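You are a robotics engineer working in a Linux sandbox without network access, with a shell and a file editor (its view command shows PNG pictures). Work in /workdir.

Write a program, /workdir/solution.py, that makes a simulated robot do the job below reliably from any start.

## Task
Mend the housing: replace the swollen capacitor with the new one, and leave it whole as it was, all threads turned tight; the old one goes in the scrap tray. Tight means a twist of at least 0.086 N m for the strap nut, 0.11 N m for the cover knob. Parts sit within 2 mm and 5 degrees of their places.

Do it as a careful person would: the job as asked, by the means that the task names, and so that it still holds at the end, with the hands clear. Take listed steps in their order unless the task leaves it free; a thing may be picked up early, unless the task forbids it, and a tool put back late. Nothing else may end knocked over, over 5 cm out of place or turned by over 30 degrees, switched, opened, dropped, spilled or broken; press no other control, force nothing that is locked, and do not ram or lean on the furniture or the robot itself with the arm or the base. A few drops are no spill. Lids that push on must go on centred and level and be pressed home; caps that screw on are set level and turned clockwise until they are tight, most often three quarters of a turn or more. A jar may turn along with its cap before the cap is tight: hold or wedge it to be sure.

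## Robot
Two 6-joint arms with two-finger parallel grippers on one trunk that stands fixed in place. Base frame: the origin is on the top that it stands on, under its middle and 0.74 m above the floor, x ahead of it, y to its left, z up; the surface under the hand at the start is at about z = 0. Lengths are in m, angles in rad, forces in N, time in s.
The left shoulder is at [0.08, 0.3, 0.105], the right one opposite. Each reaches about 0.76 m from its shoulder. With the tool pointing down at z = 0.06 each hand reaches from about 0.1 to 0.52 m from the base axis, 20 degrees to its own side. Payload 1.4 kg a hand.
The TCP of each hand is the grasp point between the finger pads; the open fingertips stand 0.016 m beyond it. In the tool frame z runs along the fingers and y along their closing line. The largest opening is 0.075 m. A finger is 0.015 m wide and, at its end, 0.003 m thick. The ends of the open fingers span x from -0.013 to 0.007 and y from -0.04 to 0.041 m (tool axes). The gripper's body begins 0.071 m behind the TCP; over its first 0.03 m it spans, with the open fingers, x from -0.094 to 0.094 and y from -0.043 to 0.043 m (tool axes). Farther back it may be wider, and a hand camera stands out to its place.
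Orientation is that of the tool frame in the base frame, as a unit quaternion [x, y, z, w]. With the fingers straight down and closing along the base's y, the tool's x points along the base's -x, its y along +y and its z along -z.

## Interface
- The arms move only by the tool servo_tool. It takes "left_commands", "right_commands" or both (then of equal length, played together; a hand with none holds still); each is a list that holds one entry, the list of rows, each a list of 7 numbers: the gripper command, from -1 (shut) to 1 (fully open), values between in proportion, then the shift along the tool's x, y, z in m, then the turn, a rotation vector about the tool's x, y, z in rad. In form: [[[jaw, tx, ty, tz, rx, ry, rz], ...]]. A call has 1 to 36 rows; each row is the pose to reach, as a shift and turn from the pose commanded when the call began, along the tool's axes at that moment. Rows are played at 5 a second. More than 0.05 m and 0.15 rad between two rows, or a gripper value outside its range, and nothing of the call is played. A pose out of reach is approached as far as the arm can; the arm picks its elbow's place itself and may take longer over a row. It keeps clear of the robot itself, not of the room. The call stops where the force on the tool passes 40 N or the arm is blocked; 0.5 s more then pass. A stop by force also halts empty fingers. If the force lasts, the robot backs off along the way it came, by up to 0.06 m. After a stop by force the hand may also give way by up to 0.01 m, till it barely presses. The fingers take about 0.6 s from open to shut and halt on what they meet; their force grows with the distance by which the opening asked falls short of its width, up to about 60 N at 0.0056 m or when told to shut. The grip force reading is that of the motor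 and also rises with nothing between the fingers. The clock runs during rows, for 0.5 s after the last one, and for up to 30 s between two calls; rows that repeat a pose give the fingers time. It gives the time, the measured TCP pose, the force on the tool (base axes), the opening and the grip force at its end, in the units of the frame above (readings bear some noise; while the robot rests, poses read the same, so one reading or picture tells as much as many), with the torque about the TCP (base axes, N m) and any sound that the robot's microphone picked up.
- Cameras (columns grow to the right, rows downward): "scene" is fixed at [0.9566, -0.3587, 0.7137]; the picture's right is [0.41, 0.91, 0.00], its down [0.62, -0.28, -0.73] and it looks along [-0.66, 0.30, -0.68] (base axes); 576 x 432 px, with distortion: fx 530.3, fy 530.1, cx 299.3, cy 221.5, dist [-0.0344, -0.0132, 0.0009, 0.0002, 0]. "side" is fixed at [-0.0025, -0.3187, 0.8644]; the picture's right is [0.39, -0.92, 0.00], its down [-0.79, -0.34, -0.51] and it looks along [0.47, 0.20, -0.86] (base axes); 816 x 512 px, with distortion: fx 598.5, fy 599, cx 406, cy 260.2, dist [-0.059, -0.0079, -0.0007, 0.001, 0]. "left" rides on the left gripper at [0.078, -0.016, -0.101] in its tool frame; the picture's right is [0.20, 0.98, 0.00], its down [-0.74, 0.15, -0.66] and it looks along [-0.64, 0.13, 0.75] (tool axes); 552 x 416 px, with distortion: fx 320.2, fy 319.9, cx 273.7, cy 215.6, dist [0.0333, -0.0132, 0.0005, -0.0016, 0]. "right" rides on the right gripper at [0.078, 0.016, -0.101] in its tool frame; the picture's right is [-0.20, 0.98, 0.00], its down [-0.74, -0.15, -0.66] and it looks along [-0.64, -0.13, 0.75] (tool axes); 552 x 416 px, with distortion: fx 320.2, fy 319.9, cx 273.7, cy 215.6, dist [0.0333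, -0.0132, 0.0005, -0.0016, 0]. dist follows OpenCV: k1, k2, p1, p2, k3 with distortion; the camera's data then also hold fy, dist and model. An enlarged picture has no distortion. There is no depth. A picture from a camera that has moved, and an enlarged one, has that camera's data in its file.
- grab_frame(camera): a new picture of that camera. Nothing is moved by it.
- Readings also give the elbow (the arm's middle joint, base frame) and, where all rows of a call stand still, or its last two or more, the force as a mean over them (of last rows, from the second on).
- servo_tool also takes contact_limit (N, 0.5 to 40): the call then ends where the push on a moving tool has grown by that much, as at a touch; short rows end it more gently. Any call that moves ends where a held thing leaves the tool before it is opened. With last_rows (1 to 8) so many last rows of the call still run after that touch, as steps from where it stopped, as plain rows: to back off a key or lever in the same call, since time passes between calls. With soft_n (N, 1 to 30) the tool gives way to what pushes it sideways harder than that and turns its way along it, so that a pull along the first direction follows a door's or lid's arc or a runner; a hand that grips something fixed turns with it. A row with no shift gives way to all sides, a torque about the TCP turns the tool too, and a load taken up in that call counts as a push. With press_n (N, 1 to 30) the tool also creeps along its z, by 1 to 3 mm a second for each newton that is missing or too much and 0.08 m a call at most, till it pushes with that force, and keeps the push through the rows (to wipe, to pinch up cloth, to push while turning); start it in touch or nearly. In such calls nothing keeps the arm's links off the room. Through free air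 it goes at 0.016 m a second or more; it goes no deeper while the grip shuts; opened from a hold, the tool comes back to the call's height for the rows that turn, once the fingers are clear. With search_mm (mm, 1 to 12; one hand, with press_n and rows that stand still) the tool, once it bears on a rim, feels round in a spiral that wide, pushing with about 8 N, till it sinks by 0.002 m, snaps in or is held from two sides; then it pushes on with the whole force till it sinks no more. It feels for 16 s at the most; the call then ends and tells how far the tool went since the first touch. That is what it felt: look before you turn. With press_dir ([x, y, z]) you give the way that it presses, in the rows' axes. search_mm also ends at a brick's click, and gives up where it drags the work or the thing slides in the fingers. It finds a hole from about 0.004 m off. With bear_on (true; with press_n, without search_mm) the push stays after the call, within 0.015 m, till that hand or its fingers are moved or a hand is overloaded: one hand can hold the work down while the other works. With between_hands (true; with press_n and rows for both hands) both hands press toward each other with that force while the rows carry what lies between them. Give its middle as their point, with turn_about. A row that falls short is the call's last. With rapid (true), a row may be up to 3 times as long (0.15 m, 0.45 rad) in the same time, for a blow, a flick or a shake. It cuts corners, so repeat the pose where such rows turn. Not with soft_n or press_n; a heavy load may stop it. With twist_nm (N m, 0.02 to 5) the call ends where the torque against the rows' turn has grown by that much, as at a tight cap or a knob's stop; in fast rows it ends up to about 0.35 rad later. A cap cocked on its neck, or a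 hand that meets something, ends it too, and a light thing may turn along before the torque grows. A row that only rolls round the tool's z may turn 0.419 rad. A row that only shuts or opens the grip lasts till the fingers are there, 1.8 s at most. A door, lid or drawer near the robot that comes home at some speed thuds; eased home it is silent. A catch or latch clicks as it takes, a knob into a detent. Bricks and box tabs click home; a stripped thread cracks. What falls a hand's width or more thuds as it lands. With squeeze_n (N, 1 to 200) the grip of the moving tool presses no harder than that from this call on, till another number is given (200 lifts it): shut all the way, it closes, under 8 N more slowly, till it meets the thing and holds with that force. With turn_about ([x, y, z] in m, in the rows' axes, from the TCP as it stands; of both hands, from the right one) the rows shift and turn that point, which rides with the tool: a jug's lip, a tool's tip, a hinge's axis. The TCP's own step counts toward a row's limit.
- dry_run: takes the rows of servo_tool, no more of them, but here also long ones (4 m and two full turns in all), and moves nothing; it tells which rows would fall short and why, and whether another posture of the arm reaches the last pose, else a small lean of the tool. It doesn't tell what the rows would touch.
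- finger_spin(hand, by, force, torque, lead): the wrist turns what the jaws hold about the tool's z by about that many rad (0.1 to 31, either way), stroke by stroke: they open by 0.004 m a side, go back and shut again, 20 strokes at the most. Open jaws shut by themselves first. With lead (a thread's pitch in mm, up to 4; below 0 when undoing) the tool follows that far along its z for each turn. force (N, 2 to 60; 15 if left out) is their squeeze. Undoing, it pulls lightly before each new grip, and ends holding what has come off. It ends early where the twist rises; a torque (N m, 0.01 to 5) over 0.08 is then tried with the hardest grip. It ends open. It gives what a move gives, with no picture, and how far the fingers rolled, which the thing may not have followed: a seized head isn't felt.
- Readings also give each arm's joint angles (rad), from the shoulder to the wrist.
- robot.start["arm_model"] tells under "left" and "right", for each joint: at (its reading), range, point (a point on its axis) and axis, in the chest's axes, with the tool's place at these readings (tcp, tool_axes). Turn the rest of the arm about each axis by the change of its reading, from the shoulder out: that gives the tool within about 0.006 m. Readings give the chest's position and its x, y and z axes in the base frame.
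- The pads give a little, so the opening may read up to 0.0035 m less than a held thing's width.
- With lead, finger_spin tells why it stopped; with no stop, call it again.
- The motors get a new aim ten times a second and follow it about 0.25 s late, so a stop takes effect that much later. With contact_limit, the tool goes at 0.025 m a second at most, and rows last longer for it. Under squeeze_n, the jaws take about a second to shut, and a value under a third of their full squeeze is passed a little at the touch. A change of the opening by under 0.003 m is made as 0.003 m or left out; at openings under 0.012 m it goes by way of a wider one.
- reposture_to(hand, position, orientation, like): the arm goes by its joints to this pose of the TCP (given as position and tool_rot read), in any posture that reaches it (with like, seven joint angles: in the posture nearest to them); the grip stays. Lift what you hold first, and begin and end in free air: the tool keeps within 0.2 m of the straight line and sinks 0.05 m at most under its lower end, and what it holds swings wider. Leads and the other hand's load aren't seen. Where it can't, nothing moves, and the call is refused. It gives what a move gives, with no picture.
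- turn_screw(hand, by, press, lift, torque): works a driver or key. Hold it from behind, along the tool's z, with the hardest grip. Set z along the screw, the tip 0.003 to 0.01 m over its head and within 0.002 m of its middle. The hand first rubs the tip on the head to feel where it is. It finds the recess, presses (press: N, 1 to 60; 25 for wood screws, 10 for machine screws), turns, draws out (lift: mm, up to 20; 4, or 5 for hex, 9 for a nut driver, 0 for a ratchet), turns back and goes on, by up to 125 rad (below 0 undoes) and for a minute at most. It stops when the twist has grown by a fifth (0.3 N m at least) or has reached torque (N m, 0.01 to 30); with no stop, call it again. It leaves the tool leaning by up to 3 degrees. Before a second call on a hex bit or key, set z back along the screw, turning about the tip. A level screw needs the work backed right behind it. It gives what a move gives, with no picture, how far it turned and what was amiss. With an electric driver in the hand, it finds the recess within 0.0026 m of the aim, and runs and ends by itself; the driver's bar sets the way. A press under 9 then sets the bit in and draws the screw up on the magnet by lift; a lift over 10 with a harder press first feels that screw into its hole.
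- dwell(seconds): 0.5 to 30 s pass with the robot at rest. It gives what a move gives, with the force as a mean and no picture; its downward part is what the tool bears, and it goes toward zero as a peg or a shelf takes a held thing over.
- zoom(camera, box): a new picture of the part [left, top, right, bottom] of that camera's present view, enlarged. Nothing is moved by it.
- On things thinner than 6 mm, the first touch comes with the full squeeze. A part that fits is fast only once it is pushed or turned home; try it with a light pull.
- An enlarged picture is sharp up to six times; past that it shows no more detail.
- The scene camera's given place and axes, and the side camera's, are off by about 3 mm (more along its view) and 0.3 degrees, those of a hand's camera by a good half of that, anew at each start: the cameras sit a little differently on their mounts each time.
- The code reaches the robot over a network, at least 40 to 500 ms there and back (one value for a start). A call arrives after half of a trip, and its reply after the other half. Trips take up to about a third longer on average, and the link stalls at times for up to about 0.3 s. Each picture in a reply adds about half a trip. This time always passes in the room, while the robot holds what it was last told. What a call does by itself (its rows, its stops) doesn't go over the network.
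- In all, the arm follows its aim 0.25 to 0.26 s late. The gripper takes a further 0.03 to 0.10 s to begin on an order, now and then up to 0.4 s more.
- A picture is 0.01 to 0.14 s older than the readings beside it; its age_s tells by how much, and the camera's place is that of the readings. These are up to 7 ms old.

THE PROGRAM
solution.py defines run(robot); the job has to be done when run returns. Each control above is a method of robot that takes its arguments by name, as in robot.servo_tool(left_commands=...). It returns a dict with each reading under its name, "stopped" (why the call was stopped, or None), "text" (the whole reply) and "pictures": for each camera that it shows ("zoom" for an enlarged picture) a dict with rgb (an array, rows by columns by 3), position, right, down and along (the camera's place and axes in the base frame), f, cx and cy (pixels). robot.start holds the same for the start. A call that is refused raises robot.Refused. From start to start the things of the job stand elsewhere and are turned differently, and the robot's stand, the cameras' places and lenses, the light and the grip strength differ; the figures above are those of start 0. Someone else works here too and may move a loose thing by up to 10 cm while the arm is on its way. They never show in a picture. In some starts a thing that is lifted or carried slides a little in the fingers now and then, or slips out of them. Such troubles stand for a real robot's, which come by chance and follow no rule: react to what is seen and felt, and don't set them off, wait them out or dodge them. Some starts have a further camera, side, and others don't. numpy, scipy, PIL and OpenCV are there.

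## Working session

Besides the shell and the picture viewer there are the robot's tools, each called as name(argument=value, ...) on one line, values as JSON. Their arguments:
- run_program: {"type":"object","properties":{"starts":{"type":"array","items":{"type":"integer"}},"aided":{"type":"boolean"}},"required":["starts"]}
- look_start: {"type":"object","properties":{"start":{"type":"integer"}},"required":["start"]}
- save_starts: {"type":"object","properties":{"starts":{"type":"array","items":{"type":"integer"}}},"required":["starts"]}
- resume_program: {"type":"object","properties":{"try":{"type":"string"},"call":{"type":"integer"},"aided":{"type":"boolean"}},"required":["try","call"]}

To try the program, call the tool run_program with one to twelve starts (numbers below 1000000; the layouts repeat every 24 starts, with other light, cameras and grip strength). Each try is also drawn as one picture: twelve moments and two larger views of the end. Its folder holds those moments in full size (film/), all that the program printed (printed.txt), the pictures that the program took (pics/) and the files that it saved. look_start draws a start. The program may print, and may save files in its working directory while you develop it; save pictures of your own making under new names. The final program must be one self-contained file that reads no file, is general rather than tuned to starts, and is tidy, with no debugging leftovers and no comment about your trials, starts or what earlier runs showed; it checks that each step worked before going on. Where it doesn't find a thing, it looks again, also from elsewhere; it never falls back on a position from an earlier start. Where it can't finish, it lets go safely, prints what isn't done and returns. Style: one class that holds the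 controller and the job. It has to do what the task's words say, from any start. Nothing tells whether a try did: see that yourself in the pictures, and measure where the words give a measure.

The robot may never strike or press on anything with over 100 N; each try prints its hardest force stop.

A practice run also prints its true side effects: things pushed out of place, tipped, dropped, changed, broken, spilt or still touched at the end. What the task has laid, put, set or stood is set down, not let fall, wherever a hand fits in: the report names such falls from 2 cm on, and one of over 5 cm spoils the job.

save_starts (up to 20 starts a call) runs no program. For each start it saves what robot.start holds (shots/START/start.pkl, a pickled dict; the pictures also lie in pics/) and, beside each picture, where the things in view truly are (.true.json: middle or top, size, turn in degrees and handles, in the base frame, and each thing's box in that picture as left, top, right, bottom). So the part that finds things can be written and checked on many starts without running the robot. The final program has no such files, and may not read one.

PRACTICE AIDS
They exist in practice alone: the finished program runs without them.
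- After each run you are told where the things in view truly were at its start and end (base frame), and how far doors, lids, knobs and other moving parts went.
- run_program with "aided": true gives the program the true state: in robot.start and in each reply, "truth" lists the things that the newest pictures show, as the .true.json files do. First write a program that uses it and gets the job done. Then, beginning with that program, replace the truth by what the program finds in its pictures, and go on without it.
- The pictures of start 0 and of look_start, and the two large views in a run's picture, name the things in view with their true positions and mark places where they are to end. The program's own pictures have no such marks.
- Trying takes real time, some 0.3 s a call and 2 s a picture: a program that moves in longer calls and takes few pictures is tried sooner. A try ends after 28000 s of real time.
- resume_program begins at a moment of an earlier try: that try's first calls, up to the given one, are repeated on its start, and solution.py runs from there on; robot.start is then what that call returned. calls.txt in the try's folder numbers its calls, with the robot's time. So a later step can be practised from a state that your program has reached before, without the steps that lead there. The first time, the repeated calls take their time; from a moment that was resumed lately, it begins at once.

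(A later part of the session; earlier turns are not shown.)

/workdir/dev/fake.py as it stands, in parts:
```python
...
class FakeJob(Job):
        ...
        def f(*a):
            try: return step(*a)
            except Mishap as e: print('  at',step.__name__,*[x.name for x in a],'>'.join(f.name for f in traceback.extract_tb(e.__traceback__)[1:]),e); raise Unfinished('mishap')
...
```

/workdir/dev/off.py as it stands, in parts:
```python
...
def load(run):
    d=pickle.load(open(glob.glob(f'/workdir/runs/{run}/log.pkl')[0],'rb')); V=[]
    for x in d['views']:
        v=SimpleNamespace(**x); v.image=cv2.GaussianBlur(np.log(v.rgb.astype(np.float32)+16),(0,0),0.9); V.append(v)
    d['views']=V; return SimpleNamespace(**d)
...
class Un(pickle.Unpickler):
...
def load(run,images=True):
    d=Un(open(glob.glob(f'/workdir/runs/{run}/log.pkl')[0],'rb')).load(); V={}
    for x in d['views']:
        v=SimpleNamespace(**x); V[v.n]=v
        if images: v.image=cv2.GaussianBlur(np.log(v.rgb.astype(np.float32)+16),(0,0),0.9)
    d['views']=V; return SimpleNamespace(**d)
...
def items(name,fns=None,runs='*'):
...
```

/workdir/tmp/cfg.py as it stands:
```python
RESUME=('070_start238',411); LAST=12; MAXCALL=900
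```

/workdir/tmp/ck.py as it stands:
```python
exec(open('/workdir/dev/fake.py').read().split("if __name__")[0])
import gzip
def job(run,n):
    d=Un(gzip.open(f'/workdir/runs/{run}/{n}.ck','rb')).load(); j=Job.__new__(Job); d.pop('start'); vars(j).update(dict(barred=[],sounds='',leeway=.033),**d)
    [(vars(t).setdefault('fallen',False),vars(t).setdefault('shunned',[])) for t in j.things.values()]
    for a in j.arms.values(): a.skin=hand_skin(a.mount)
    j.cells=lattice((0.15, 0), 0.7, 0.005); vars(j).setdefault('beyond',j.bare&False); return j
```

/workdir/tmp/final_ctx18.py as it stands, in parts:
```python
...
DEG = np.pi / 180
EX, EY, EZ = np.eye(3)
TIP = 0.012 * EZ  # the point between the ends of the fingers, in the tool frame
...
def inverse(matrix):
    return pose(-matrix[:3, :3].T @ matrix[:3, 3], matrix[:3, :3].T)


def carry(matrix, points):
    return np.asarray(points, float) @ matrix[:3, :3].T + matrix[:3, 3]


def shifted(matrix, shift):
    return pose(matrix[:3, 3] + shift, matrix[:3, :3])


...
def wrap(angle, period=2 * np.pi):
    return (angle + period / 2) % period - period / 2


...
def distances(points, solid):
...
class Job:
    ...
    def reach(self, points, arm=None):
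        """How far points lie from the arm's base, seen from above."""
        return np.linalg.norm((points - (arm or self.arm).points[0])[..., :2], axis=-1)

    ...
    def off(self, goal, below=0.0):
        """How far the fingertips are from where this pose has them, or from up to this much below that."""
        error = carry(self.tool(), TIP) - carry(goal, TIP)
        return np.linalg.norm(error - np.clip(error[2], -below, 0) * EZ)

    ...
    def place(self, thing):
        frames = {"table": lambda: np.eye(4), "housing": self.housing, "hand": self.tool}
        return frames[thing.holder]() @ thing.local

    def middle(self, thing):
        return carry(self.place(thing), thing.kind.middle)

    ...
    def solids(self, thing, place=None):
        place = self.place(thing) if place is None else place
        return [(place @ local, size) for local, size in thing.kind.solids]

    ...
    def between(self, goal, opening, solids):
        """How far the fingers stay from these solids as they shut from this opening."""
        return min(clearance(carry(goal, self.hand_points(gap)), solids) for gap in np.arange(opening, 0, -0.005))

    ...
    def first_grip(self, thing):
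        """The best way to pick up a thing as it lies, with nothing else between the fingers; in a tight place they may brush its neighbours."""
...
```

View /workdir/tmp/a.png

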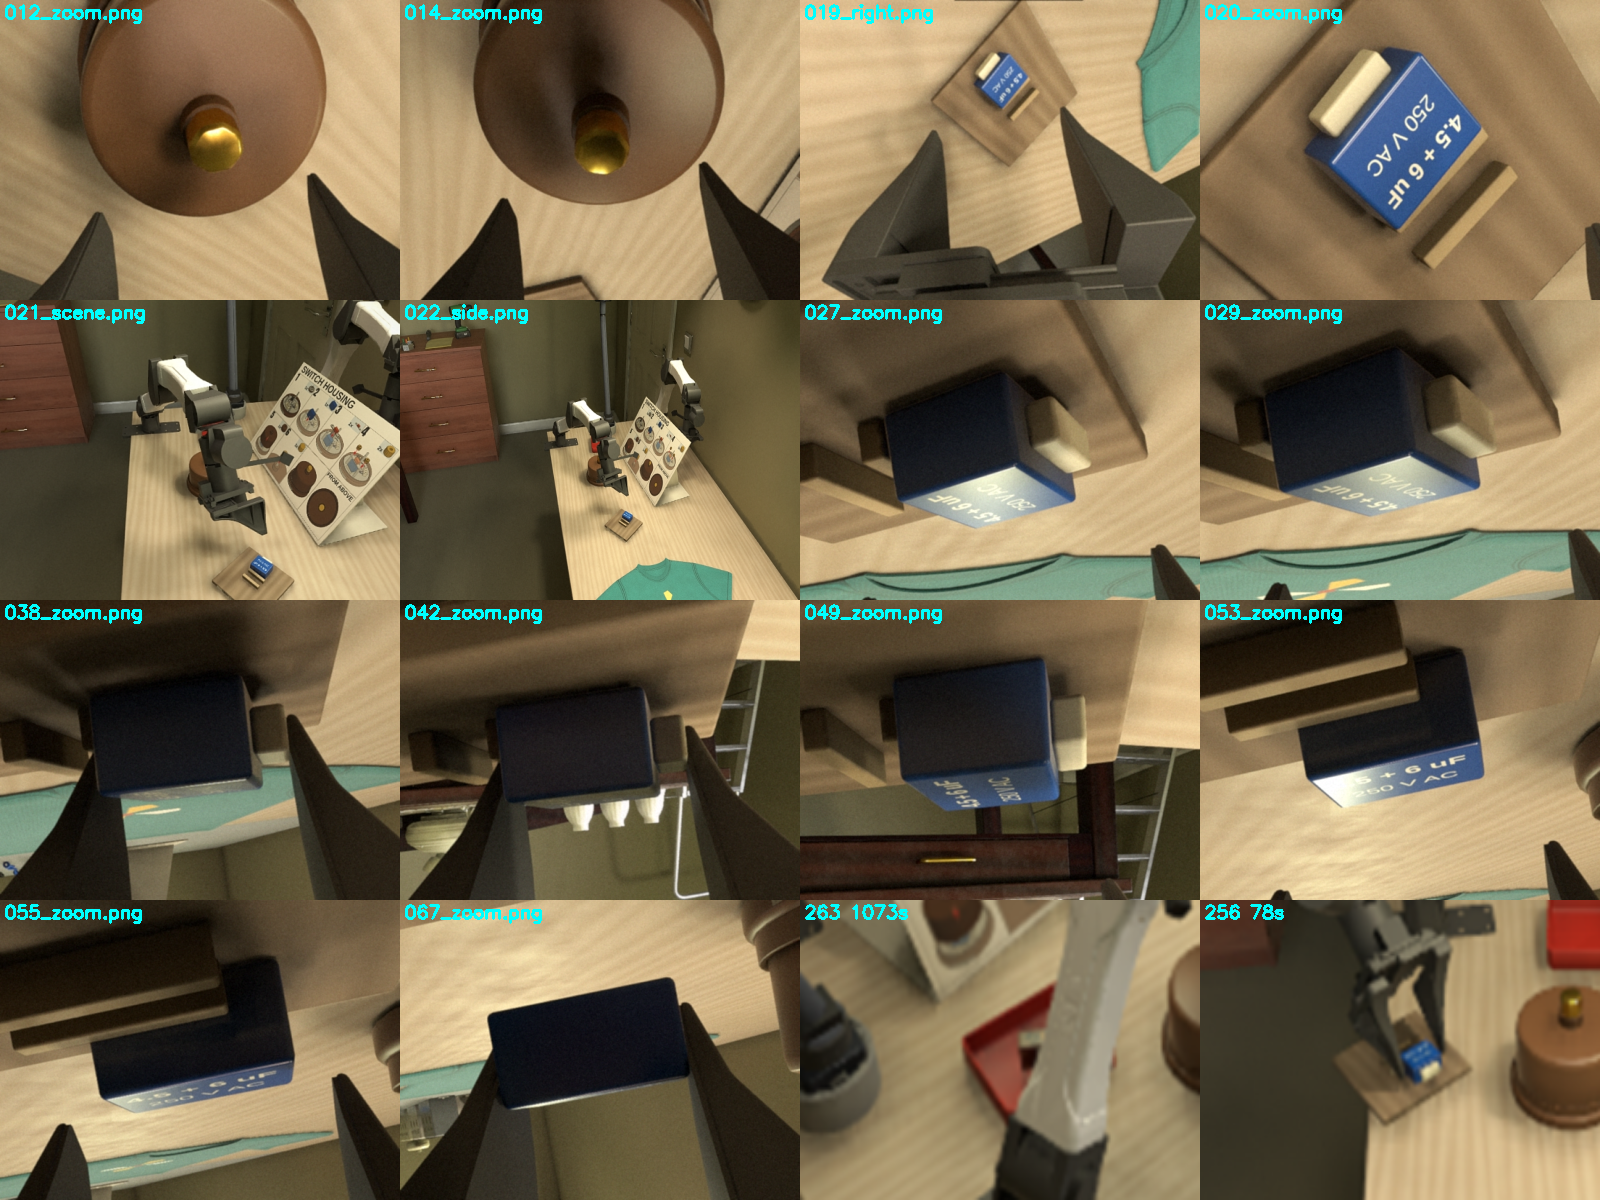

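```bash
cd /workdir && grep -n "^PLANK\|^RAILS\|^CAN\|^PLUG\|^FAR\|^TIP" src/*.py; echo "LAST=5; MAXCALL=300" > tmp/cfg.py; ./mk.sh dev/mix.py tmp/cfg.py; grep -n "def hand_skin" -A22 src/*.py; grep -n "def finger_solids" -A14 src/*.py; grep -n "def off" -A8 src/e_control.py; grep -n "def draw_back" -A14 src/e_control.py
```

```text
src/a_geom.py:15:TIP = 0.012 * EZ  # the point between the ends of the fingers, in the tool frame
src/d_parts.py:11:PLUG, CAN = brick(0, 0, 24, 10, 0, 7), brick(0, 0, 38, 20, 7, 37)
src/d_parts.py:12:PLANK, RAILS = brick(0, 0, 120, 120, 0, 11), [brick(0, y, 38, 5, 11, 20) for y in (8, -8)]
src/e_control.py:24:FAR = 0.68  # the distance from the arm's base beyond which the fingers do not get well round a thing
ok
src/c_world.py:80:def hand_skin(mount):
src/c_world.py-81-    """Points on the hand in the tool frame, each with the way in which it moves as the fingers open."""
src/c_world.py-82-    depths, backs, thicknesses = np.array(FINGER[::-1]).T
src/c_world.py-83-    levels = np.r_[np.arange(15.9, -22, -3), np.arange(-26, -64, -6)]
src/c_world.py-84-    finger = np.vstack([skin(brick((7 + back) / 2, thick / 2, 7 - back, thick, z, z), (3.5 if z > -22 else 8) * MM)
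src/c_world.py-85-                        for z, back, thick in zip(levels, np.interp(levels, depths, backs), np.interp(levels, depths, thicknesses))])
src/c_world.py-86-    finger = np.unique(finger, axis=0)
src/c_world.py-87-    stalk = np.linspace((0, 0, -0.1), mount[:3, 3] - 0.012 * mount[:3, 2], 8)
src/c_world.py-88-    body = np.vstack([skin(brick(-44, 0, 104, 86, -90, -62), 14 * MM), skin(drum(-44, 0, 32, -150, -90), 20 * MM),
src/c_world.py-89-                      skin((mount @ pose((0, 0, -0.012)), np.full(3, 0.026)), 10 * MM), stalk + 0.008 * EZ])
src/c_world.py-90-    return np.vstack([np.c_[finger, np.ones(len(finger))], np.c_[finger * (1, -1, 1), -np.ones(len(finger))],
src/c_world.py-91-                      np.c_[body, np.zeros(len(body))]])
src/c_world.py-92-
src/c_world.py-93-
src/c_world.py-94-def link_points(points):
src/c_world.py-95-    """Points along the arm, from above the shoulder to the wrist."""
src/c_world.py-96-    return np.vstack([np.linspace(points[1], points[2], 7)[2:], np.linspace(points[2], points[3], 7)[1:], points[4:]])
src/c_world.py-97-
src/c_world.py-98-
src/c_world.py-99-def finger_outline(gap):
src/c_world.py-100-    def shape(eye):
src/c_world.py-101-        parts = []
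src/c_world.py-102-        for side in (1, -1):
src/c_world.py:70:def finger_solids(gap):
src/c_world.py-71-    """Convex pieces that cover the fingers and the slide behind them, in the tool frame."""
src/c_world.py-72-    pieces = [corners((-0.096, -0.06, -0.09), (-0.003, 0.06, -0.066))]
src/c_world.py-73-    for side in (1, -1):
src/c_world.py-74-        slabs = [np.array([[x * MM, side * (gap / 2 + depth * MM), z * MM] for x in (7, back) for depth in (0, thick)])
src/c_world.py-75-                 for z, back, thick in FINGER]
src/c_world.py-76-        pieces += [np.vstack(pair) for pair in zip(slabs, slabs[1:])]
src/c_world.py-77-    return pieces
src/c_world.py-78-
src/c_world.py-79-
src/c_world.py-80-def hand_skin(mount):
src/c_world.py-81-    """Points on the hand in the tool frame, each with the way in which it moves as the fingers open."""
src/c_world.py-82-    depths, backs, thicknesses = np.array(FINGER[::-1]).T
src/c_world.py-83-    levels = np.r_[np.arange(15.9, -22, -3), np.arange(-26, -64, -6)]
src/c_world.py-84-    finger = np.vstack([skin(brick((7 + back) / 2, thick / 2, 7 - back, thick, z, z), (3.5 if z > -22 else 8) * MM)
286:    def off(self, goal, below=0.0):
287-        """How far the fingertips are from where this pose has them, or from up to this much below that."""
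288-        error = carry(self.tool(), TIP) - carry(goal, TIP)
289-        return np.linalg.norm(error - np.clip(error[2], -below, 0) * EZ)
290-
291-    def settle(self, goal, tolerance=0.5 * MM, tries=3):
292-        """Creep to goal until the hand rests within tolerance of it."""
293-        for _ in range(tries):
294-            error = difference(goal, self.tool())
278:    def draw_back(self, shift):
279-        """Move the hand as much of this shift as the arm can, or else straight up."""
280-        shifts = (share * way for way in (shift, np.linalg.norm(shift) * EZ) for share in (1, 0.8, 0.6, 0.3))
281-        self.play(next(filter(None, (self.straight(shifted(self.tool(), way), 0.01) for way in shifts)), []))
282-
283-    def rise(self, height):
284-        self.draw_back(height * EZ)
285-
286-    def off(self, goal, below=0.0):
287-        """How far the fingertips are from where this pose has them, or from up to this much below that."""
288-        error = carry(self.tool(), TIP) - carry(goal, TIP)
289-        return np.linalg.norm(error - np.clip(error[2], -below, 0) * EZ)
290-
291-    def settle(self, goal, tolerance=0.5 * MM, tries=3):
292-        """Creep to goal until the hand rests within tolerance of it."""
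```

run_program(starts=[256], aided=true)

```text
start 256: the program ran to its end; ended at 88 s after 63 calls; force stops 0; side effects: none; picture: runs/074_start256/film.png
truly, at the start (base frame, m): brown switch housing middle [0.376, -0.137, 0.049], turned -17.0 degrees; housing cover middle [0.376, -0.137, 0.052], turned -17.0 degrees; new capacitor middle [0.67, -0.077, 0.021], turned 40.0 degrees; cover knob middle [0.376, -0.137, 0.097], turned -17.0 degrees; scrap top [0.13, -0.075, 0.004], turned -9.0 degrees; switch housing leaflet middle [0.406, 0.135, 0.133], turned 8.0 degrees; scrap tray middle [0.13, -0.075, 0.015], turned -9.0 degrees; spares board middle [0.692, -0.102, 0.01], turned 36.0 degrees
truly, at the end (base frame, m): brown switch housing middle [0.376, -0.137, 0.049], turned -17.0 degrees; housing cover middle [0.376, -0.137, 0.052], turned -17.0 degrees; new capacitor middle [0.414, -0.236, 0.019], turned -170.0 degrees; cover knob middle [0.376, -0.137, 0.097], turned -17.0 degrees; scrap top [0.13, -0.075, 0.004], turned -9.0 degrees; switch housing leaflet middle [0.406, 0.135, 0.133], turned 8.0 degrees; spares board middle [0.692, -0.103, 0.01], turned 35.0 degrees; scrap tray middle [0.13, -0.075, 0.015], turned -9.0 degrees
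The capacitor is replaced and the housing is closed and tight.
```

```bash
cd /workdir && cut -c1-170 runs/074_start256/trace.txt; echo; for d in runs/06[1-9]_start* runs/05[5-9]_start*; do [ -f $d/trace.txt ] && grep -q "STEP 4" $d/trace.txt && awk -v r=${d#runs/} '/STEP 4/{f=1} /STEP 5/{f=0} f&&/ grasp new/{g=$0; n++} f&&/gap/&&n==1{split($0,a," "); print r, g, a[length(a)-1], a[length(a)]; exit}' $d/trace.txt; done | awk '{split($NF,p,"/"); if (p[1]-p[2]>0.5 || p[1]-p[2]<-2.5) print}' | cut -c1-170
```

```text
0 0 == STEP 0 find the things real 0
2 0 == STEP 1 choose an arm real 8
2 0 == STEP 2 measure the housing real 8
5 9   find_camera   sup 0.99 n84 v1
6 9   sight_housing  housing d[-0.6 -0.6  0. ] r[0. 0. 0.] sup 0.97 n126 v2 err[ 0. -2. -1.] mis 0
8 12   sight_housing  housing d[-0.7 -0.5  0. ] r[ 0.  0. -0.] sup 0.97 n129 v3 err[-0. -2. -1.] mis 0
10 17   sight_housing  housing d[0.3 0.4 0. ] r[0. 0. 0.] sup 0.95 n134 v4 err[ 0. -2. -1.] mis 0
12 20   sight_housing  housing d[0.4 0.2 0. ] r[0.  0.  0.2] sup 0.96 n132 v5 err[ 0. -2. -1.] mis 3
12 20 == STEP 3 find the new capacitor real 16
16 26   sight_flat  board d[ 6.5 -5.   0. ] r[  -0.    -0.  -178.2] sup 0.77 n273 v6 err[-2. -3.  0.]
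17 26   make_out -> 0.99 new capacitor d[-7.9  8.  17.7] r[84.8 31.7 31.4] sup 0.99 n118 v7 err[-1. -4. -3.] tilt 89/90
17 26   locate  new capacitor d[-7.9  8.  17.7] r[84.8 31.7 31.4] err[-1. -4. -3.] tilt 89/90
17 26 == STEP 4 stand the new capacitor ready real 21
23 37   sight  new capacitor d[0.7 0.2 2.3] r[ 0.2  0.4 -0.7] sup 0.97 n115 v8 err[-0. -3. -1.] tilt 89/90
25 39   sight  new capacitor d[-0.1 -0.1 -0.8] r[ 0.1  0.1 -0.2] sup 0.90 n116 v9 err[-0. -4. -2.] tilt 89/90
28 42  grasp new capacitor lean 49 r 640 elbow 0.96 tip [ 0.7  3.3 19. ] [ 27.6   0.3 -96.1]
29 44    gap 36.1/37.0
31 45   sight_held  new capacitor d[ 0.9 -0.3 -0.5] r[ 0.  -0.4 -0.4] sup 0.89 n72 v10
33 49   sight_held  new capacitor d[ 0.   0.2 -0. ] r[ 0.  -0.4 -0.3] sup 0.96 n71 v11
35 52   press 4 -> 1.6 off [ 1.4 -0.7] F [-1.5 -1.2  4.9] <genexpr>
35 52  release new capacitor table [259.9 -77.3  11.8] tilt 90
39 56   sight  new capacitor d[ 0.7 -0.9  0. ] r[-0.5  1.4  0.3] sup 1.00 n83 v12 err[-1. -2.  2.] tilt 89/90
42 62   sight  new capacitor d[0.1 0.9 0.4] r[ 2.3 -1.  -0.2] sup 1.00 n102 v13 err[-0. -2.  2.] tilt 91/90
44 64   sight  new capacitor d[-0.5  1.   0.3] r[-0.9  0.3  0.9] sup 0.95 n102 v14 err[-1. -1.  2.] tilt 90/90
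51 70  grasp new capacitor lean 49 r 274 elbow 2.65 tip [ 0.   0.4 23.4] [-100.     0.8   -0.4]
52 72    gap 37.3/37.5
54 73   sight_held  new capacitor d[ 1.  -0.2 -0.6] r[ 0.  -0.  -0.4] sup 0.99 n50 v15
56 81   sight_held  new capacitor d[2.6 0.2 1.5] r[ 0.   4.9 -0.1] sup 1.00 n52 v16
59 85   press 4 -> 1.2 off [-1.3  2.5] F [0.2 0.4 2.4] <genexpr>
59 85  release new capacitor table [ 413.8 -237.1    1.2] tilt 0
63 88   sight  new capacitor d[-2.  -0.7 -4.3] r[0.  0.  0.2] sup 0.94 n102 v17 err[-2. -2. -4.]
63 88 == END

061_start170 37 69  grasp new capacitor lean 41 r 609 elbow 1.07 tip [ 1.   0.2 16.7] [ -0.4 -20.5 -97.9] gap 38.1/37.0
061_start171 565 863  grasp new capacitor lean 7 r 147 elbow 2.58 tip [ 0.6 -0.5 24. ] [-95.1  12.9 -28.1] gap 39.0/37.5
064_start171 28 49  grasp new capacitor lean 10 r 144 elbow 2.54 tip [ 0.5 -0.1 24.7] [-86.7  10.4 -48.8] gap 47.6/37.5
064_start182 27 49  grasp new capacitor lean 13 r 310 elbow 1.71 tip [ 0.2  0.4 19. ] [ 0.6 20.1 98. ] gap 37.7/37.0
065_start194 42 62  grasp new capacitor lean 37 r 621 elbow 0.74 tip [ 3.4  2.  16.8] [ -0.5 -20.1 -98. ] gap 37.7/37.0
066_start184 29 49  grasp new capacitor lean 56 r 640 elbow 1.20 tip [ 2.5  4.6 18.5] [ 38.9   1.4 -92.1] gap 44.4/37.0
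066_start194 34 52  grasp new capacitor lean 42 r 614 elbow 1.06 tip [ 1.8  3.2 17.6] [ -0.1 -20.5 -97.9] gap 37.6/37.0
068_start208 29 54  grasp new capacitor lean 53 r 641 elbow 1.10 tip [ 3.7  6.2 21.4] [ 39.2   0.3 -92. ] gap 40.6/37.0
069_start218 38 54  grasp new capacitor lean 36 r 614 elbow 0.71 tip [ 3.1 -2.3 17.5] [  0.6 -19.9 -98. ] gap 38.0/37.0
069_start219 30 44  grasp new capacitor lean 11 r 146 elbow 2.55 tip [ 0.8  0.1 25.4] [-92.   11.  -37.7] gap 46.0/37.5
056_start38 28 37  grasp new capacitor lean 13 r 308 elbow 1.71 tip [-0.2  1.8 19.2] [ 0.6 20.7 97.8] gap 37.8/37.0
057_start146 30 44  grasp new capacitor lean 36 r 618 elbow 0.73 tip [ 2.  -1.7 18.4] [  0.3 -21.3 -97.7] gap 37.9/37.0
058_start154 28 50  grasp new capacitor lean 40 r 183 elbow 2.78 tip [ 0.5 -0.7 22.8] [99.6  8.9 -1.6] gap 38.3/37.5
```

```bash
cd /workdir && cat > tmp/bd.py <<'EOF'
exec(open('/workdir/dev/off.py').read())
for pat in sys.argv[1:]:
  for run in sorted(glob.glob('/workdir/runs/'+pat)):
    try: f=open(run+'/log.pkl','rb')
    except OSError: continue
    first={}; last={}
    while True:
        try: k,d=Un(f).load()
        except Exception: break
        if k=='view':
            for n,t in d['truth'].items():
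                if n in('spares board','scrap tray','switch housing leaflet','brown switch housing') and 'centre' in t:
                    key=[x for x in t if 'turn' in x or 'yaw' in x][0]; first.setdefault(n,(np.array(t['centre']),t[key])); last[n]=(np.array(t['centre']),t[key])
    out=['%s %.0fmm %.0fdeg'%(n.split()[-1],np.linalg.norm(last[n][0]-first[n][0])*1e3,wrap((last[n][1]-first[n][1])*DEG)/DEG) for n in first if np.linalg.norm(last[n][0]-first[n][0])>.008 or abs(wrap((last[n][1]-first[n][1])*DEG))>6*DEG]
    if out: s=int(run.split('start')[-1]); print(run[14:],'L%d'%(s%24),*out,sep='  ')
EOF
python3 tmp/bd.py '05[6-9]_*' '06*' '070*'; grep -n "def grown" -A4 src/*.py; grep -n "def track" -A10 src/b_vision.py;  grep -n "def seek" -A10 src/b_vision.py; grep -n "^FINGER" -A3 src/*.py
```

```text
056_start47  L23  board 42mm 7deg
057_start143  L23  board 17mm -1deg
057_start150  L6  board 28mm 1deg
058_start143  L23  board 18mm -1deg
058_start160  L16  board 3mm -10deg
061_start167  L23  board 16mm 0deg
064_start174  L6  board 33mm 1deg
066_start184  L16  tray 492mm 159deg
066_start191  L23  tray 17mm -13deg
069_start222  L6  board 35mm 2deg
src/c_world.py:15:def grown(box, margin):
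src/c_world.py-16-    return box[0], box[1] + 2 * margin
src/c_world.py-17-
src/c_world.py-18-
src/c_world.py-19-def distances(points, solid):
236:def track(view, shape, place, reach, spread):
237-    """The best fit of a shape that lies within reach of this place."""
238-    reaches = np.array([2.5, 1.5, 1, 0.7]) * MM
239-    starts = [place] + [slide_shape(view, shape, place, share * reach)[0] for share in (1, 0.5)]
240-    return max((fit_shape([view], shape, start, spread, reaches, place) for start in starts), key=lambda fit: fit.support)
241-
242-
243-def seek(view, shape, place, reach, spread, reaches):
244-    """The best fit of a large shape that lies within reach of this place, and may be somewhat nearer or farther than it."""
245-    count = round(reach / 0.016)
246-    starts = (slide_shape(view, shape, shifted(place, 0.008 * step * view.pose[:3, 2]), reach)[0] for step in range(-count, count + 1))
243:def seek(view, shape, place, reach, spread, reaches):
244-    """The best fit of a large shape that lies within reach of this place, and may be somewhat nearer or farther than it."""
245-    count = round(reach / 0.016)
246-    starts = (slide_shape(view, shape, shifted(place, 0.008 * step * view.pose[:3, 2]), reach)[0] for step in range(-count, count + 1))
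247-    return max((fit_shape([view], shape, start, spread, reaches) for start in starts), key=lambda fit: fit.support)
248-
249-
250-def recognise(view, shape, places, reach, spread, reaches, most=6, depth=np.inf):
251-    """The best fit of a shape that lies about as in one of these places, or lower by up to depth; no more than most are tried in full."""
252-    slid = sorted((slide_shape(view, shape, place, reach, 8) + (place[2, 3],) for place in places), key=lambda entry: -entry[1])
253-    fits = []
src/c_world.py:67:FINGER = [(15.9, -6, 2.5), (-15.5, -32, 8), (-38, -55, 17), (-49, -96, 22), (-66, -96, 22)]  # z, back edge and thickness in mm
src/c_world.py-68-
src/c_world.py-69-
src/c_world.py-70-def finger_solids(gap):
```

```bash
cd /workdir && grep -l "first_grip" tmp/*.py dev/*.py | grep -v final; ls dev; cat dev/ck.py 2>/dev/null | head -30
```

```text
tmp/e2.py
tmp/h_sweep.py
tmp/n1.py
tmp/p1.py
tmp/p2.py
tmp/p4.py
tmp/p9.py
tmp/q1.py
tmp/q3.py
base.py
edge.py
exp1.py
exp10.py
exp11.py
exp12.py
exp13.py
exp14.py
exp15.py
exp16.py
exp17.py
exp18.py
exp2.py
exp3.py
exp4.py
exp5.py
exp6.py
exp6b.py
exp7.py
exp8.py
exp9.py
fake.py
mix.py
off.py
vis.py
```

```bash
cd /workdir && cat dev/fake.py; cat tmp/q3.py; cat tmp/ed.py
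```

```text
"""kinematic stand-in for planning tests"""
exec(open('/workdir/dev/off.py').read()); exec(''.join(open(f).read() for f in sorted(glob.glob('/workdir/src/[e-y]_*.py'))))
class Fake:
    class Refused(Exception): pass
    def __init__(s,k,side=True):
        s.start=pickle.load(open(f'/workdir/shots/{k}/start.pkl','rb')); s.rd={a:b for a,b in s.start.items()}; s.cmd={}; s.n=0; s.turns={}
        if not side: s.start['pictures'].pop('side')
    def grab_frame(s,camera): return s.start
    def dwell(s,seconds): return s.rd
    def servo_tool(s,left_commands=None,right_commands=None,**o):
        j=s.job; h='left' if left_commands else 'right'; rows=np.array((left_commands or right_commands)[0]); arm=j.arms[h]; s.n+=1
        q=np.array(s.rd[h+'_joint angles'])[JOINTS]; C=s.cmd.get(h,chain(arm,q)[0]); last=np.zeros(6); stop=None; tq=0; gap=s.rd[h+'_finger_gap']
        assert 1<=len(rows)<=36
        for r in rows:
            d=r[1:]-last; last=r[1:]; k=3 if o.get('rapid') else 1
            assert np.linalg.norm(d[:3])<=.05*k and np.linalg.norm(rotvec(rot(r[4:])@rot(r[4:]-d[3:]).T))<=.15*k,('row',d)
            want=(r[0]+1)*.0375; T=j.true_chain(q)[0]; near=None
            if j.held: near=j.held
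            elif want<gap:
                c=[t for t in j.things.values() if hasattr(t.kind,'hold') and not(t.holder=='housing' and j.closed() and t.name not in('knob','cover'))]
                near=min(c,key=lambda t:np.linalg.norm(carry(j.place(t),[0,0,t.kind.hold if j.place(t)[2,2]>.99 else t.kind.middle[2]])-carry(T,[0,0,.012])),default=None)
            else: near=getattr(s,'near',None)
            w=0
            if near:
                P=carry(inverse(T)@j.place(near),np.vstack([skin(x,.003) for x in near.kind.solids[-1:]])); P=P[(np.abs(P[:,0])<.009)&(np.abs(P[:,2]-.008)<.007)&(np.abs(P[:,1])<.04)]
                w=np.ptp(P[:,1])-.001 if len(P) else 0
                if j.place(near)[2,2]>.99 and np.linalg.norm(carry(j.place(near),near.kind.hold*EZ)-carry(T,[0,0,.012]))<.012: w=near.kind.width-.001
                if j.held: w=j.held.width
            s.near=near if want<w else None
            gap=max(want,min(w,gap))
            G=C@pose(r[1:4],rot(r[4:])); qc=solve_joints(arm,G,q,-.02)
            if qc is None: print('   SHORT'); continue
            q1=q+np.sign(qc-q)*(np.abs(qc-q)-SLACK).clip(0); T1=j.true_chain(q1)[0]; dz=0; t=s.near
            if t is not None:
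                L=j.held.local if j.held else None
                if t.kind.pitch and (t.holder=='housing' or j.held and np.linalg.norm((T1@L)[:2,3]-j.home(t)[:2,3])<.004):
                    u=s.turns.get(t.name,0.); z=(T1@L)[2,3]-j.home(t)[2,3] if j.held else carry(T1,[0,0,.012])[2]-t.kind.hold-j.home(t)[2,3]
                    if u<6 or z<t.kind.rest+.0005: u+=wrap(facing(T1)-facing(T))/2/np.pi
                    if u<-.01:
                        tq=.3; stop='twist' if 'twist_nm' in o else None; s.turns[t.name]=-.009; break
                    s.turns[t.name]=u=min(u,6); dz=u*t.kind.pitch-z
                    if u>=6: dz=max(dz,0)
                elif j.held:
                    P=T1@L; floor=.004 if j.in_tray(t) else 0
                    dz=max(0,floor-carry(P,t.kind.skin)[:,2].min())
                    if hasattr(t,'seat') and np.linalg.norm(P[:2,3]-j.home(t)[:2,3])<.004: dz=max(dz,j.home(t)[2,3]-P[2,3])
            if dz:
                q2=solve_joints(arm,shifted(chain(arm,q1)[0],dz*EZ),q1,-.02); q1=q1 if q2 is None else q2
            q=q1; s.rd['t']+=.2
        s.cmd[h]=G if not stop else chain(arm,q)[0]; a=np.zeros(7); a[JOINTS]=q
        s.rd=dict(s.rd,t=s.rd['t']+.9,stopped=stop,text='',heard='snap',**{h+'_wrist_torque':[0,0,tq],h+'_joint angles':a,h+'_position':chain(arm,q)[0][:3,3],h+'_finger_gap':gap})
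        return s.rd
def true_place(t,kind):
    R=rot(EZ*t['yaw']*DEG)@rot(EX*t['tilt']*DEG); return pose(np.array(t['centre'])-R@kind.middle,R)
class FakeJob(Job):
    def __init__(s,k,side=True):
        r=Fake(k,side); r.job=s; super().__init__(r); s.T=truths(k); s.log=[]; s.t0=time.time(); s.looks=0
    def look(s,*a): s.looks+=1; s.robot.rd['t']+=.6; return s.arm.lens
    def find_camera(s): return True
    def map_table(s,views):
        if views[0] is not s.arm.lens: super().map_table(views)
    def take_stock(s):
        V=s.room_views(); s.survey(V); T=s.T
        if 'new capacitor' not in s.things: s.things['new capacitor']=new_thing(name='new capacitor',kind=CAPACITOR,holder='table',local=pose(np.array(T.get('new capacitor',T['spares board'])['centre'])*(1,1,0)),sure=False)
        for n,tn,kind in(('tray','scrap tray',TRAY),('board','spares board',BOARD)):
            if tn in T: s.things[n]=new_thing(name=n,kind=kind,holder='table',local=flattened(true_place(T[tn],kind)),sure=True)
        s.map_table(V)
    def sight_housing(s,reach=0,view=None):
        s.looks+=1; s.robot.rd['t']+=.6
        if not s.closed() and not s.yaw_known:
            p=s.housing(); s.move_housing(upright(p[:3,3],s.T['brown switch housing']['yaw']*DEG)); s.things['cover'].seat=inverse(s.housing())@p@s.things['cover'].seat; s.yaw_known=True
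        return True
    def sight(s,t,reach=0):
        s.looks+=1
        if t.local[2,2]>.99: t.local=upright(t.local[:3,3],heading(t.local[:3,0]))
        return True
    def sight_held(s,*a,**k): return True
    def sight_seated(s,t,*a,**k): return 0,0
    def spot(s,t,point):
        if t.name=='new capacitor' and not getattr(t,'seen',0): t.local=true_place(s.T[t.name],t.kind); t.seen=1
        return True
    def release(s,holder,place,opening):
        t=s.held; T=s.tool()
        if holder=='table': s.log.append('%s>r%.0f%s'%(t.name[:3],s.reach(place[:3,3])*1000,'' if place[2,2]>.99 else 'L%.0f'%(np.arccos(place[2,2])/DEG)))
        super().release(holder,place,opening)
    def pick(s,t,goal,w,o):
        if t.local[2,2]<.99: s.log.append('[r%.0f l%.0f ro%.0f s%.0f o%.0f]'%(s.reach(goal[:3,3])*1000,np.arccos(-goal[2,2])/DEG,wrap(facing(goal)-s.outward(goal[:3,3]))/DEG,np.arccos(-goal[:3,2]@t.local[:3,2])/DEG,o*1000))
        super().pick(t,goal,w,o)
    def turning_range(s,t):
        r=super().turning_range(t); x='%s:%.2f/%.1f'%(t.name[-2:],r[0],r[2]-r[1])
        if x not in s.log: s.log.append(x)
        return r
    def attempt(s,step,*a):
        import traceback
        def f(*a):
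            try: return step(*a)
            except Mishap as e: print('  at',step.__name__,*[x.name for x in a],'>'.join(f.name for f in traceback.extract_tb(e.__traceback__)[1:]),e); raise Unfinished('mishap')
        return super().attempt(f,*a)
if __name__=='__main__':
    import traceback
    for k in map(int,sys.argv[1:]):
        j=FakeJob(k)
        try:
            for _,st,*n in j.steps(): j.attempt(st,*[j.things[x] for x in n])
            res='OK'
        except Unfinished as e: res=f'UNFINISHED {e}'
        except Exception: res=' '.join(f.name for f in traceback.extract_tb(sys.exc_info()[2]))+' '+traceback.format_exc()[-200:]
        print(k,j.arm.side[0],res,'| sim %.0f calls %d cpu %.0f |'%(j.robot.rd['t'],j.robot.n,time.time()-j.t0),' '.join(j.log),flush=True)
        pickle.dump({k:v for k,v in vars(j).items() if k not in('robot','things','held')},open('/workdir/tmp/fake.pkl','wb')) if 0 else 0
exec(open('/workdir/tmp/ck.py').read())
import os,re
best={}
for f in sorted(glob.glob('runs/04*_start*/4.ck')):
    run=f.split('/')[1]; best.setdefault(int(run.split('start')[1])%24,[]).append(run)
for k in range(24):
    T=json.load(open(glob.glob('shots/%d/pics/*scene*.true.json'%k)[0])); T=T['things'] if isinstance(T,dict) else T
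    c=[t for t in T if 'new cap' in t['name']]
    if c:
        c=c[0]; p=np.array(c['centre']); r=min(np.hypot(p[0]-.06,p[1]-s) for s in(.3,-.3))
        print(k,'r %.0f z %.0f tilt %s'%(r*1e3,p[2]*1e3,c.get('tilt')),end=' ')
    else: print(k,'hidden',end=' ');r=0
    if k in best and r>.55:
        j=job(best[k][-1],4); t=j.things['new capacitor']
        try:
            g,w,o=j.first_grip(t); L=inverse(j.place(t))@g; print('tip',carry(L,[0,0,.016])*1e3,'y',L[:3,1]*100,'lean %.0f elbow %.2f'%(np.arccos(-g[2,2])/DEG,j.joints_for(g)[2]),end=' ')
        except Mishap as e: print(e,end=' ')
    print([(x.replace('_start',':'),open('runs/%s/trace.txt'%x).read().split('STEP 5')[0].count('!!')) for x in best.get(k,[])],flush=True)
def sub(f,a,b,n=1):
    f='/workdir/src/'+[x for x in __import__('os').listdir('/workdir/src') if x.startswith(f)][0] if '/' not in f else f
    s=open(f).read(); assert s.count(a)>=1,(f,a); assert n==0 or s.count(a)==1,('many',f,a); open(f,'w').write(s.replace(a,b))
def redef(f,name,text):
    """replace a method or function"""
    import re
    f='/workdir/src/'+[x for x in __import__('os').listdir('/workdir/src') if x.startswith(f)][0]
    s=open(f).read(); m=re.search(r'^( *)def %s\(.*?(?=^\1(?:def |# ---)|^[^ \n]|\Z)'%name,s[0:],re.S|re.M) if 0 else None
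    L=s.split('\n'); i=[k for k,l in enumerate(L) if l.lstrip().startswith('def %s('%name) and len(l)-len(l.lstrip())<=4]; assert len(i)==1,(name,i); i=i[0]; ind=len(L[i])-len(L[i].lstrip()); k=i+1
    while k<len(L) and (not L[k].strip() or len(L[k])-len(L[k].lstrip())>ind): k+=1
    while not L[k-1].strip(): k-=1
    new=text.strip('\n').split('\n') if text.strip() else []
    if not new:
        while k<len(L)-1 and not L[k].strip(): k+=1
    open(f,'w').write('\n'.join(L[:i]+new+L[k:]))
```

```bash
cd /workdir && cat tmp/ck.py; cat > tmp/r1.py <<'EOF'
exec(open('/workdir/tmp/ck.py').read())
from multiprocessing import Pool
runs=[f.split('/')[1] for f in sorted(glob.glob('runs/06[1-9]_start*/4.ck')+glob.glob('runs/07[04]_start*/4.ck'))]
runs.sort(key=lambda r:int(r.split('start')[1])%24)
def one(run):
    j=job(run,4); t=j.things['new capacitor']; b=j.things.get('board')
    if not b or distances(j.middle(t)[None],j.solids(b)[0])[0]>0.018: return None
    try:
        g,w,o=j.first_grip(t); L=inverse(j.place(t))@g; rails=j.solids(b)[1:]
        return 'L%d %s r %.0f z %.0f tip %s y %s lean %.0f open %.0f rails %.1f %.1f'%(int(run.split('start')[1])%24,run,j.reach(j.middle(t))*1e3,j.middle(t)[2]*1e3,(carry(L,TIP)*1e3).round(),(L[:3,1]*100).round(),np.arccos(-g[2,2])/DEG,(o-w)*1e3,j.between(g,o,rails)*1e3,j.between(shifted(g,-.003*EZ),o,rails)*1e3)
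    except Mishap as e: return 'L%d %s r %.0f %s'%(int(run.split('start')[1])%24,run,j.reach(j.middle(t))*1e3,e)
if __name__=='__main__':
    for x in Pool(2).map(one,runs):
        if x: print(x)
EOF
time python3 tmp/r1.py > tmp/r1_old.txt; cat tmp/r1_old.txt
```

```text
exec(open('/workdir/dev/fake.py').read().split("if __name__")[0])
import gzip
def job(run,n):
    d=Un(gzip.open(f'/workdir/runs/{run}/{n}.ck','rb')).load(); j=Job.__new__(Job); d.pop('start'); vars(j).update(dict(barred=[],sounds='',leeway=.033),**d)
    [(vars(t).setdefault('fallen',False),vars(t).setdefault('shunned',[])) for t in j.things.values()]
    for a in j.arms.values(): a.skin=hand_skin(a.mount)
    j.cells=lattice((0.15, 0), 0.7, 0.005); vars(j).setdefault('beyond',j.bare&False); return j
L0 061_start168 r 612 z 20 tip [-0.  4. 22.] y [-100.   -1.   -0.] lean 51 open 16 rails 6.7 5.2
L0 065_start192 r 615 z 20 tip [-1.  4. 22.] y [-100.  -10.    0.] lean 53 open 16 rails 5.7 4.4
L0 068_start216 r 622 z 18 tip [-0.  4. 22.] y [-100.   -3.   -0.] lean 51 open 16 rails 4.6 3.3
L0 070_start240 r 614 z 22 tip [ 0.  1. 22.] y [-100.    1.    0.] lean 51 open 16 rails 7.4 6.1
L1 061_start169 r 237 z 23 tip [ 0.  0. 25.] y [100.   1.   0.] lean 1 open 16 rails 6.6 5.8
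L1 069_start217 r 240 z 22 tip [-0.  0. 25.] y [100.  -1.   0.] lean 1 open 16 rails 5.2 4.3
L2 061_start170 r 630 z 23 tip [ 2.  0. 18.] y [ -0. -21. -98.] lean 41 open 16 rails 30.0 30.0
L2 065_start194 r 630 z 22 tip [ 2.  0. 18.] y [ -0. -21. -98.] lean 36 open 16 rails 27.5 27.0
L2 066_start194 r 634 z 23 tip [ 2.  0. 18.] y [ -0. -21. -98.] lean 41 open 16 rails 27.7 27.1
L2 069_start218 r 619 z 17 tip [ 2.  0. 18.] y [  0. -20. -98.] lean 36 open 16 rails 29.0 28.8
L3 061_start171 r 144 z 12 tip [ 1. -0. 25.] y [-91.  16. -38.] lean 11 open 26 rails 30.0 30.0
L3 064_start171 r 146 z 13 tip [ 0. -0. 25.] y [-86.  15. -49.] lean 10 open 29 rails 30.0 30.0
L4 064_start172 r 245 z 25 tip [ 0. -0. 19.] y [  -0.    0. -100.] lean 0 open 16 rails 18.8 18.7
L4 069_start220 r 241 z 22 tip [ 0. -0. 18.] y [   0.   -0. -100.] lean 0 open 16 rails 19.4 19.4
L5 064_start173 r 214 z 16 tip [ 0. -3. 18.] y [  -0.    2. -100.] lean 1 open 16 rails 7.3 5.7
L5 069_start221 r 214 z 17 tip [-0.  3. 18.] y [   0.   -2. -100.] lean 1 open 16 rails 7.5 5.6
L6 064_start174 r 711 z 23 tip [-2. -7. 20.] y [-87.  -8.  49.] lean 58 open 29 rails 10.8 8.4
L6 069_start222 r 703 z 21 tip [-2. -7. 20.] y [-87.  -8.  49.] lean 58 open 29 rails 9.7 7.2
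L8 064_start176 r 216 z 23 tip [ 0.  1. 22.] y [-99.  -1. -14.] lean 56 open 19 rails 10.8 9.4
L8 069_start224 r 218 z 24 tip [ 0.  1. 22.] y [-99.  -2. -14.] lean 56 open 19 rails 11.6 10.0
L9 064_start177 r 217 z 22 tip [ 0.  0. 19.] y [  0.   0. 100.] lean 0 open 16 rails 13.7 11.7
L9 069_start225 r 210 z 22 tip [-0.  0. 19.] y [ -0.   0. 100.] lean 0 open 16 rails 13.6 11.6
L10 069_start226 r 193 z 13 tip [ 2. -7. 24.] y [99. 11. -3.] lean 40 open 16 rails 27.9 27.1
L11 065_start203 r 543 z 21 tip [ 0.  0. 26.] y [100.  -2.  -0.] lean 28 open 16 rails 8.3 7.2
L11 069_start227 r 542 z 19 tip [-0.  3. 26.] y [100.   0.   0.] lean 28 open 16 rails 9.7 8.5
L12 065_start204 r 557 z 20 tip [ 1. -0. 18.] y [ -0.  -0. 100.] lean 28 open 16 rails 12.5 11.1
L12 069_start228 r 558 z 20 tip [ 1. -0. 19.] y [  0.   0. 100.] lean 28 open 16 rails 10.8 9.3
L13 061_start157 r 194 z 12 tip [ 0.  0. 19.] y [  -1.   -2. -100.] lean 1 open 16 rails 30.0 30.0
L13 064_start181 r 194 z 13 tip [ 0.  0. 19.] y [  -0.   -1. -100.] lean 1 open 16 rails 30.0 30.0
L13 070_start229 r 199 z 14 tip [ 0.  0. 19.] y [  -0.   -1. -100.] lean 0 open 16 rails 30.0 30.0
L14 064_start182 r 309 z 14 tip [ 0.  0. 19.] y [ 0. 22. 98.] lean 13 open 16 rails 30.0 30.0
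L15 061_start159 r 210 z 19 tip [-0.  4. 23.] y [-100.   -1.   -0.] lean 49 open 16 rails 13.4 11.1
L15 064_start183 r 206 z 19 tip [-0.  4. 23.] y [-100.   -1.   -0.] lean 49 open 16 rails 13.9 11.7
L15 068_start207 r 206 z 20 tip [-0.  4. 22.] y [-100.   -1.   -0.] lean 51 open 16 rails 12.9 10.5
L15 070_start231 r 208 z 21 tip [-0.  1. 22.] y [-100.   -1.   -0.] lean 49 open 16 rails 13.9 11.6
L16 065_start184 r 649 z 20 tip [ 2.  7. 19.] y [ 39.   0. -92.] lean 53 open 26 rails -0.9 -2.1
L16 066_start184 r 649 z 20 tip [ 2.  7. 20.] y [ 39.   0. -92.] lean 56 open 26 rails -1.0 -2.3
L16 068_start208 r 645 z 19 tip [ 2.  7. 19.] y [ 39.   0. -92.] lean 53 open 26 rails -1.4 -2.3
L16 070_start232 r 646 z 18 tip [-5.  7. 20.] y [-28.  -1. -96.] lean 51 open 23 rails -1.4 -2.3
L16 074_start256 r 647 z 18 tip [ 2.  7. 19.] y [ 28.   1. -96.] lean 49 open 23 rails -2.2 -2.3
L17 061_start161 r 657 z 13 tip [ 2.  7. 17.] y [  -0.   -9. -100.] lean 45 open 16 rails 30.0 30.0
L17 065_start185 r 652 z 13 tip [ 2.  7. 17.] y [   0.   -9. -100.] lean 45 open 16 rails 30.0 30.0
L17 066_start185 r 652 z 13 tip [ 2.  7. 17.] y [   0.   -9. -100.] lean 45 open 16 rails 30.0 30.0
L17 068_start209 r 652 z 13 tip [ 2.  7. 17.] y [   1.   -8. -100.] lean 45 open 16 rails 25.6 25.4
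L17 070_start233 r 653 z 13 tip [ 2.  7. 17.] y [   0.   -9. -100.] lean 45 open 16 rails 30.0 30.0
L18 065_start186 r 645 z 19 tip [ 2. -4. 19.] y [  0.   0. 100.] lean 45 open 16 rails 25.0 22.9
L18 068_start210 r 643 z 21 tip [ 2. -1. 18.] y [ -0.  -0. 100.] lean 45 open 16 rails 23.7 21.6
L18 070_start234 r 642 z 19 tip [ 2. -4. 19.] y [  0.   1. 100.] lean 45 open 16 rails 24.9 22.7
L20 061_start164 r 274 z 17 tip [ 0. -0. 24.] y [100.   6.   0.] lean 11 open 16 rails 5.8 4.9
L20 064_start140 r 271 z 19 tip [ 0. -0. 24.] y [100.   1.   0.] lean 10 open 16 rails 4.5 3.1
L20 065_start188 r 272 z 20 tip [ 0. -0. 24.] y [100.   5.   0.] lean 10 open 16 rails 4.5 3.5
L20 068_start212 r 274 z 24 tip [-0. -0. 24.] y [100.  -2.  -0.] lean 10 open 16 rails 3.2 1.8
L20 070_start236 r 274 z 25 tip [-0. -0. 24.] y [100.  -4.   0.] lean 10 open 16 rails 3.4 2.2
L22 061_start166 r 188 z 20 tip [-0. -0. 18.] y [  -0.   -0. -100.] lean 0 open 16 rails 6.7 6.2
L22 068_start214 r 186 z 20 tip [ 0. -0. 19.] y [  -0.    0. -100.] lean 0 open 16 rails 7.5 7.0
L22 070_start238 r 192 z 19 tip [ 0. -0. 19.] y [  -0.    2. -100.] lean 1 open 16 rails 8.0 7.6
L23 061_start167 r 681 z 20 tip [ 3.  7. 18.] y [ 13.  -8. -99.] lean 56 open 19 rails 2.4 0.3
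L23 065_start191 r 677 z 19 tip [ 2.  7. 18.] y [ 27.  -6. -96.] lean 53 open 23 rails 3.9 1.7
L23 066_start191 r 677 z 19 tip [ 2.  7. 18.] y [ 27.  -6. -96.] lean 53 open 23 rails 3.9 1.7
L23 068_start215 r 675 z 22 tip [ 2.  7. 18.] y [ 14.  -8. -99.] lean 56 open 19 rails 4.0 2.0
L23 070_start239 r 679 z 21 tip [ 2.  7. 18.] y [ 14.  -8. -99.] lean 56 open 19 rails 3.6 1.6
real	0m25.641s
user	0m43.029s
sys	0m0.242s
```

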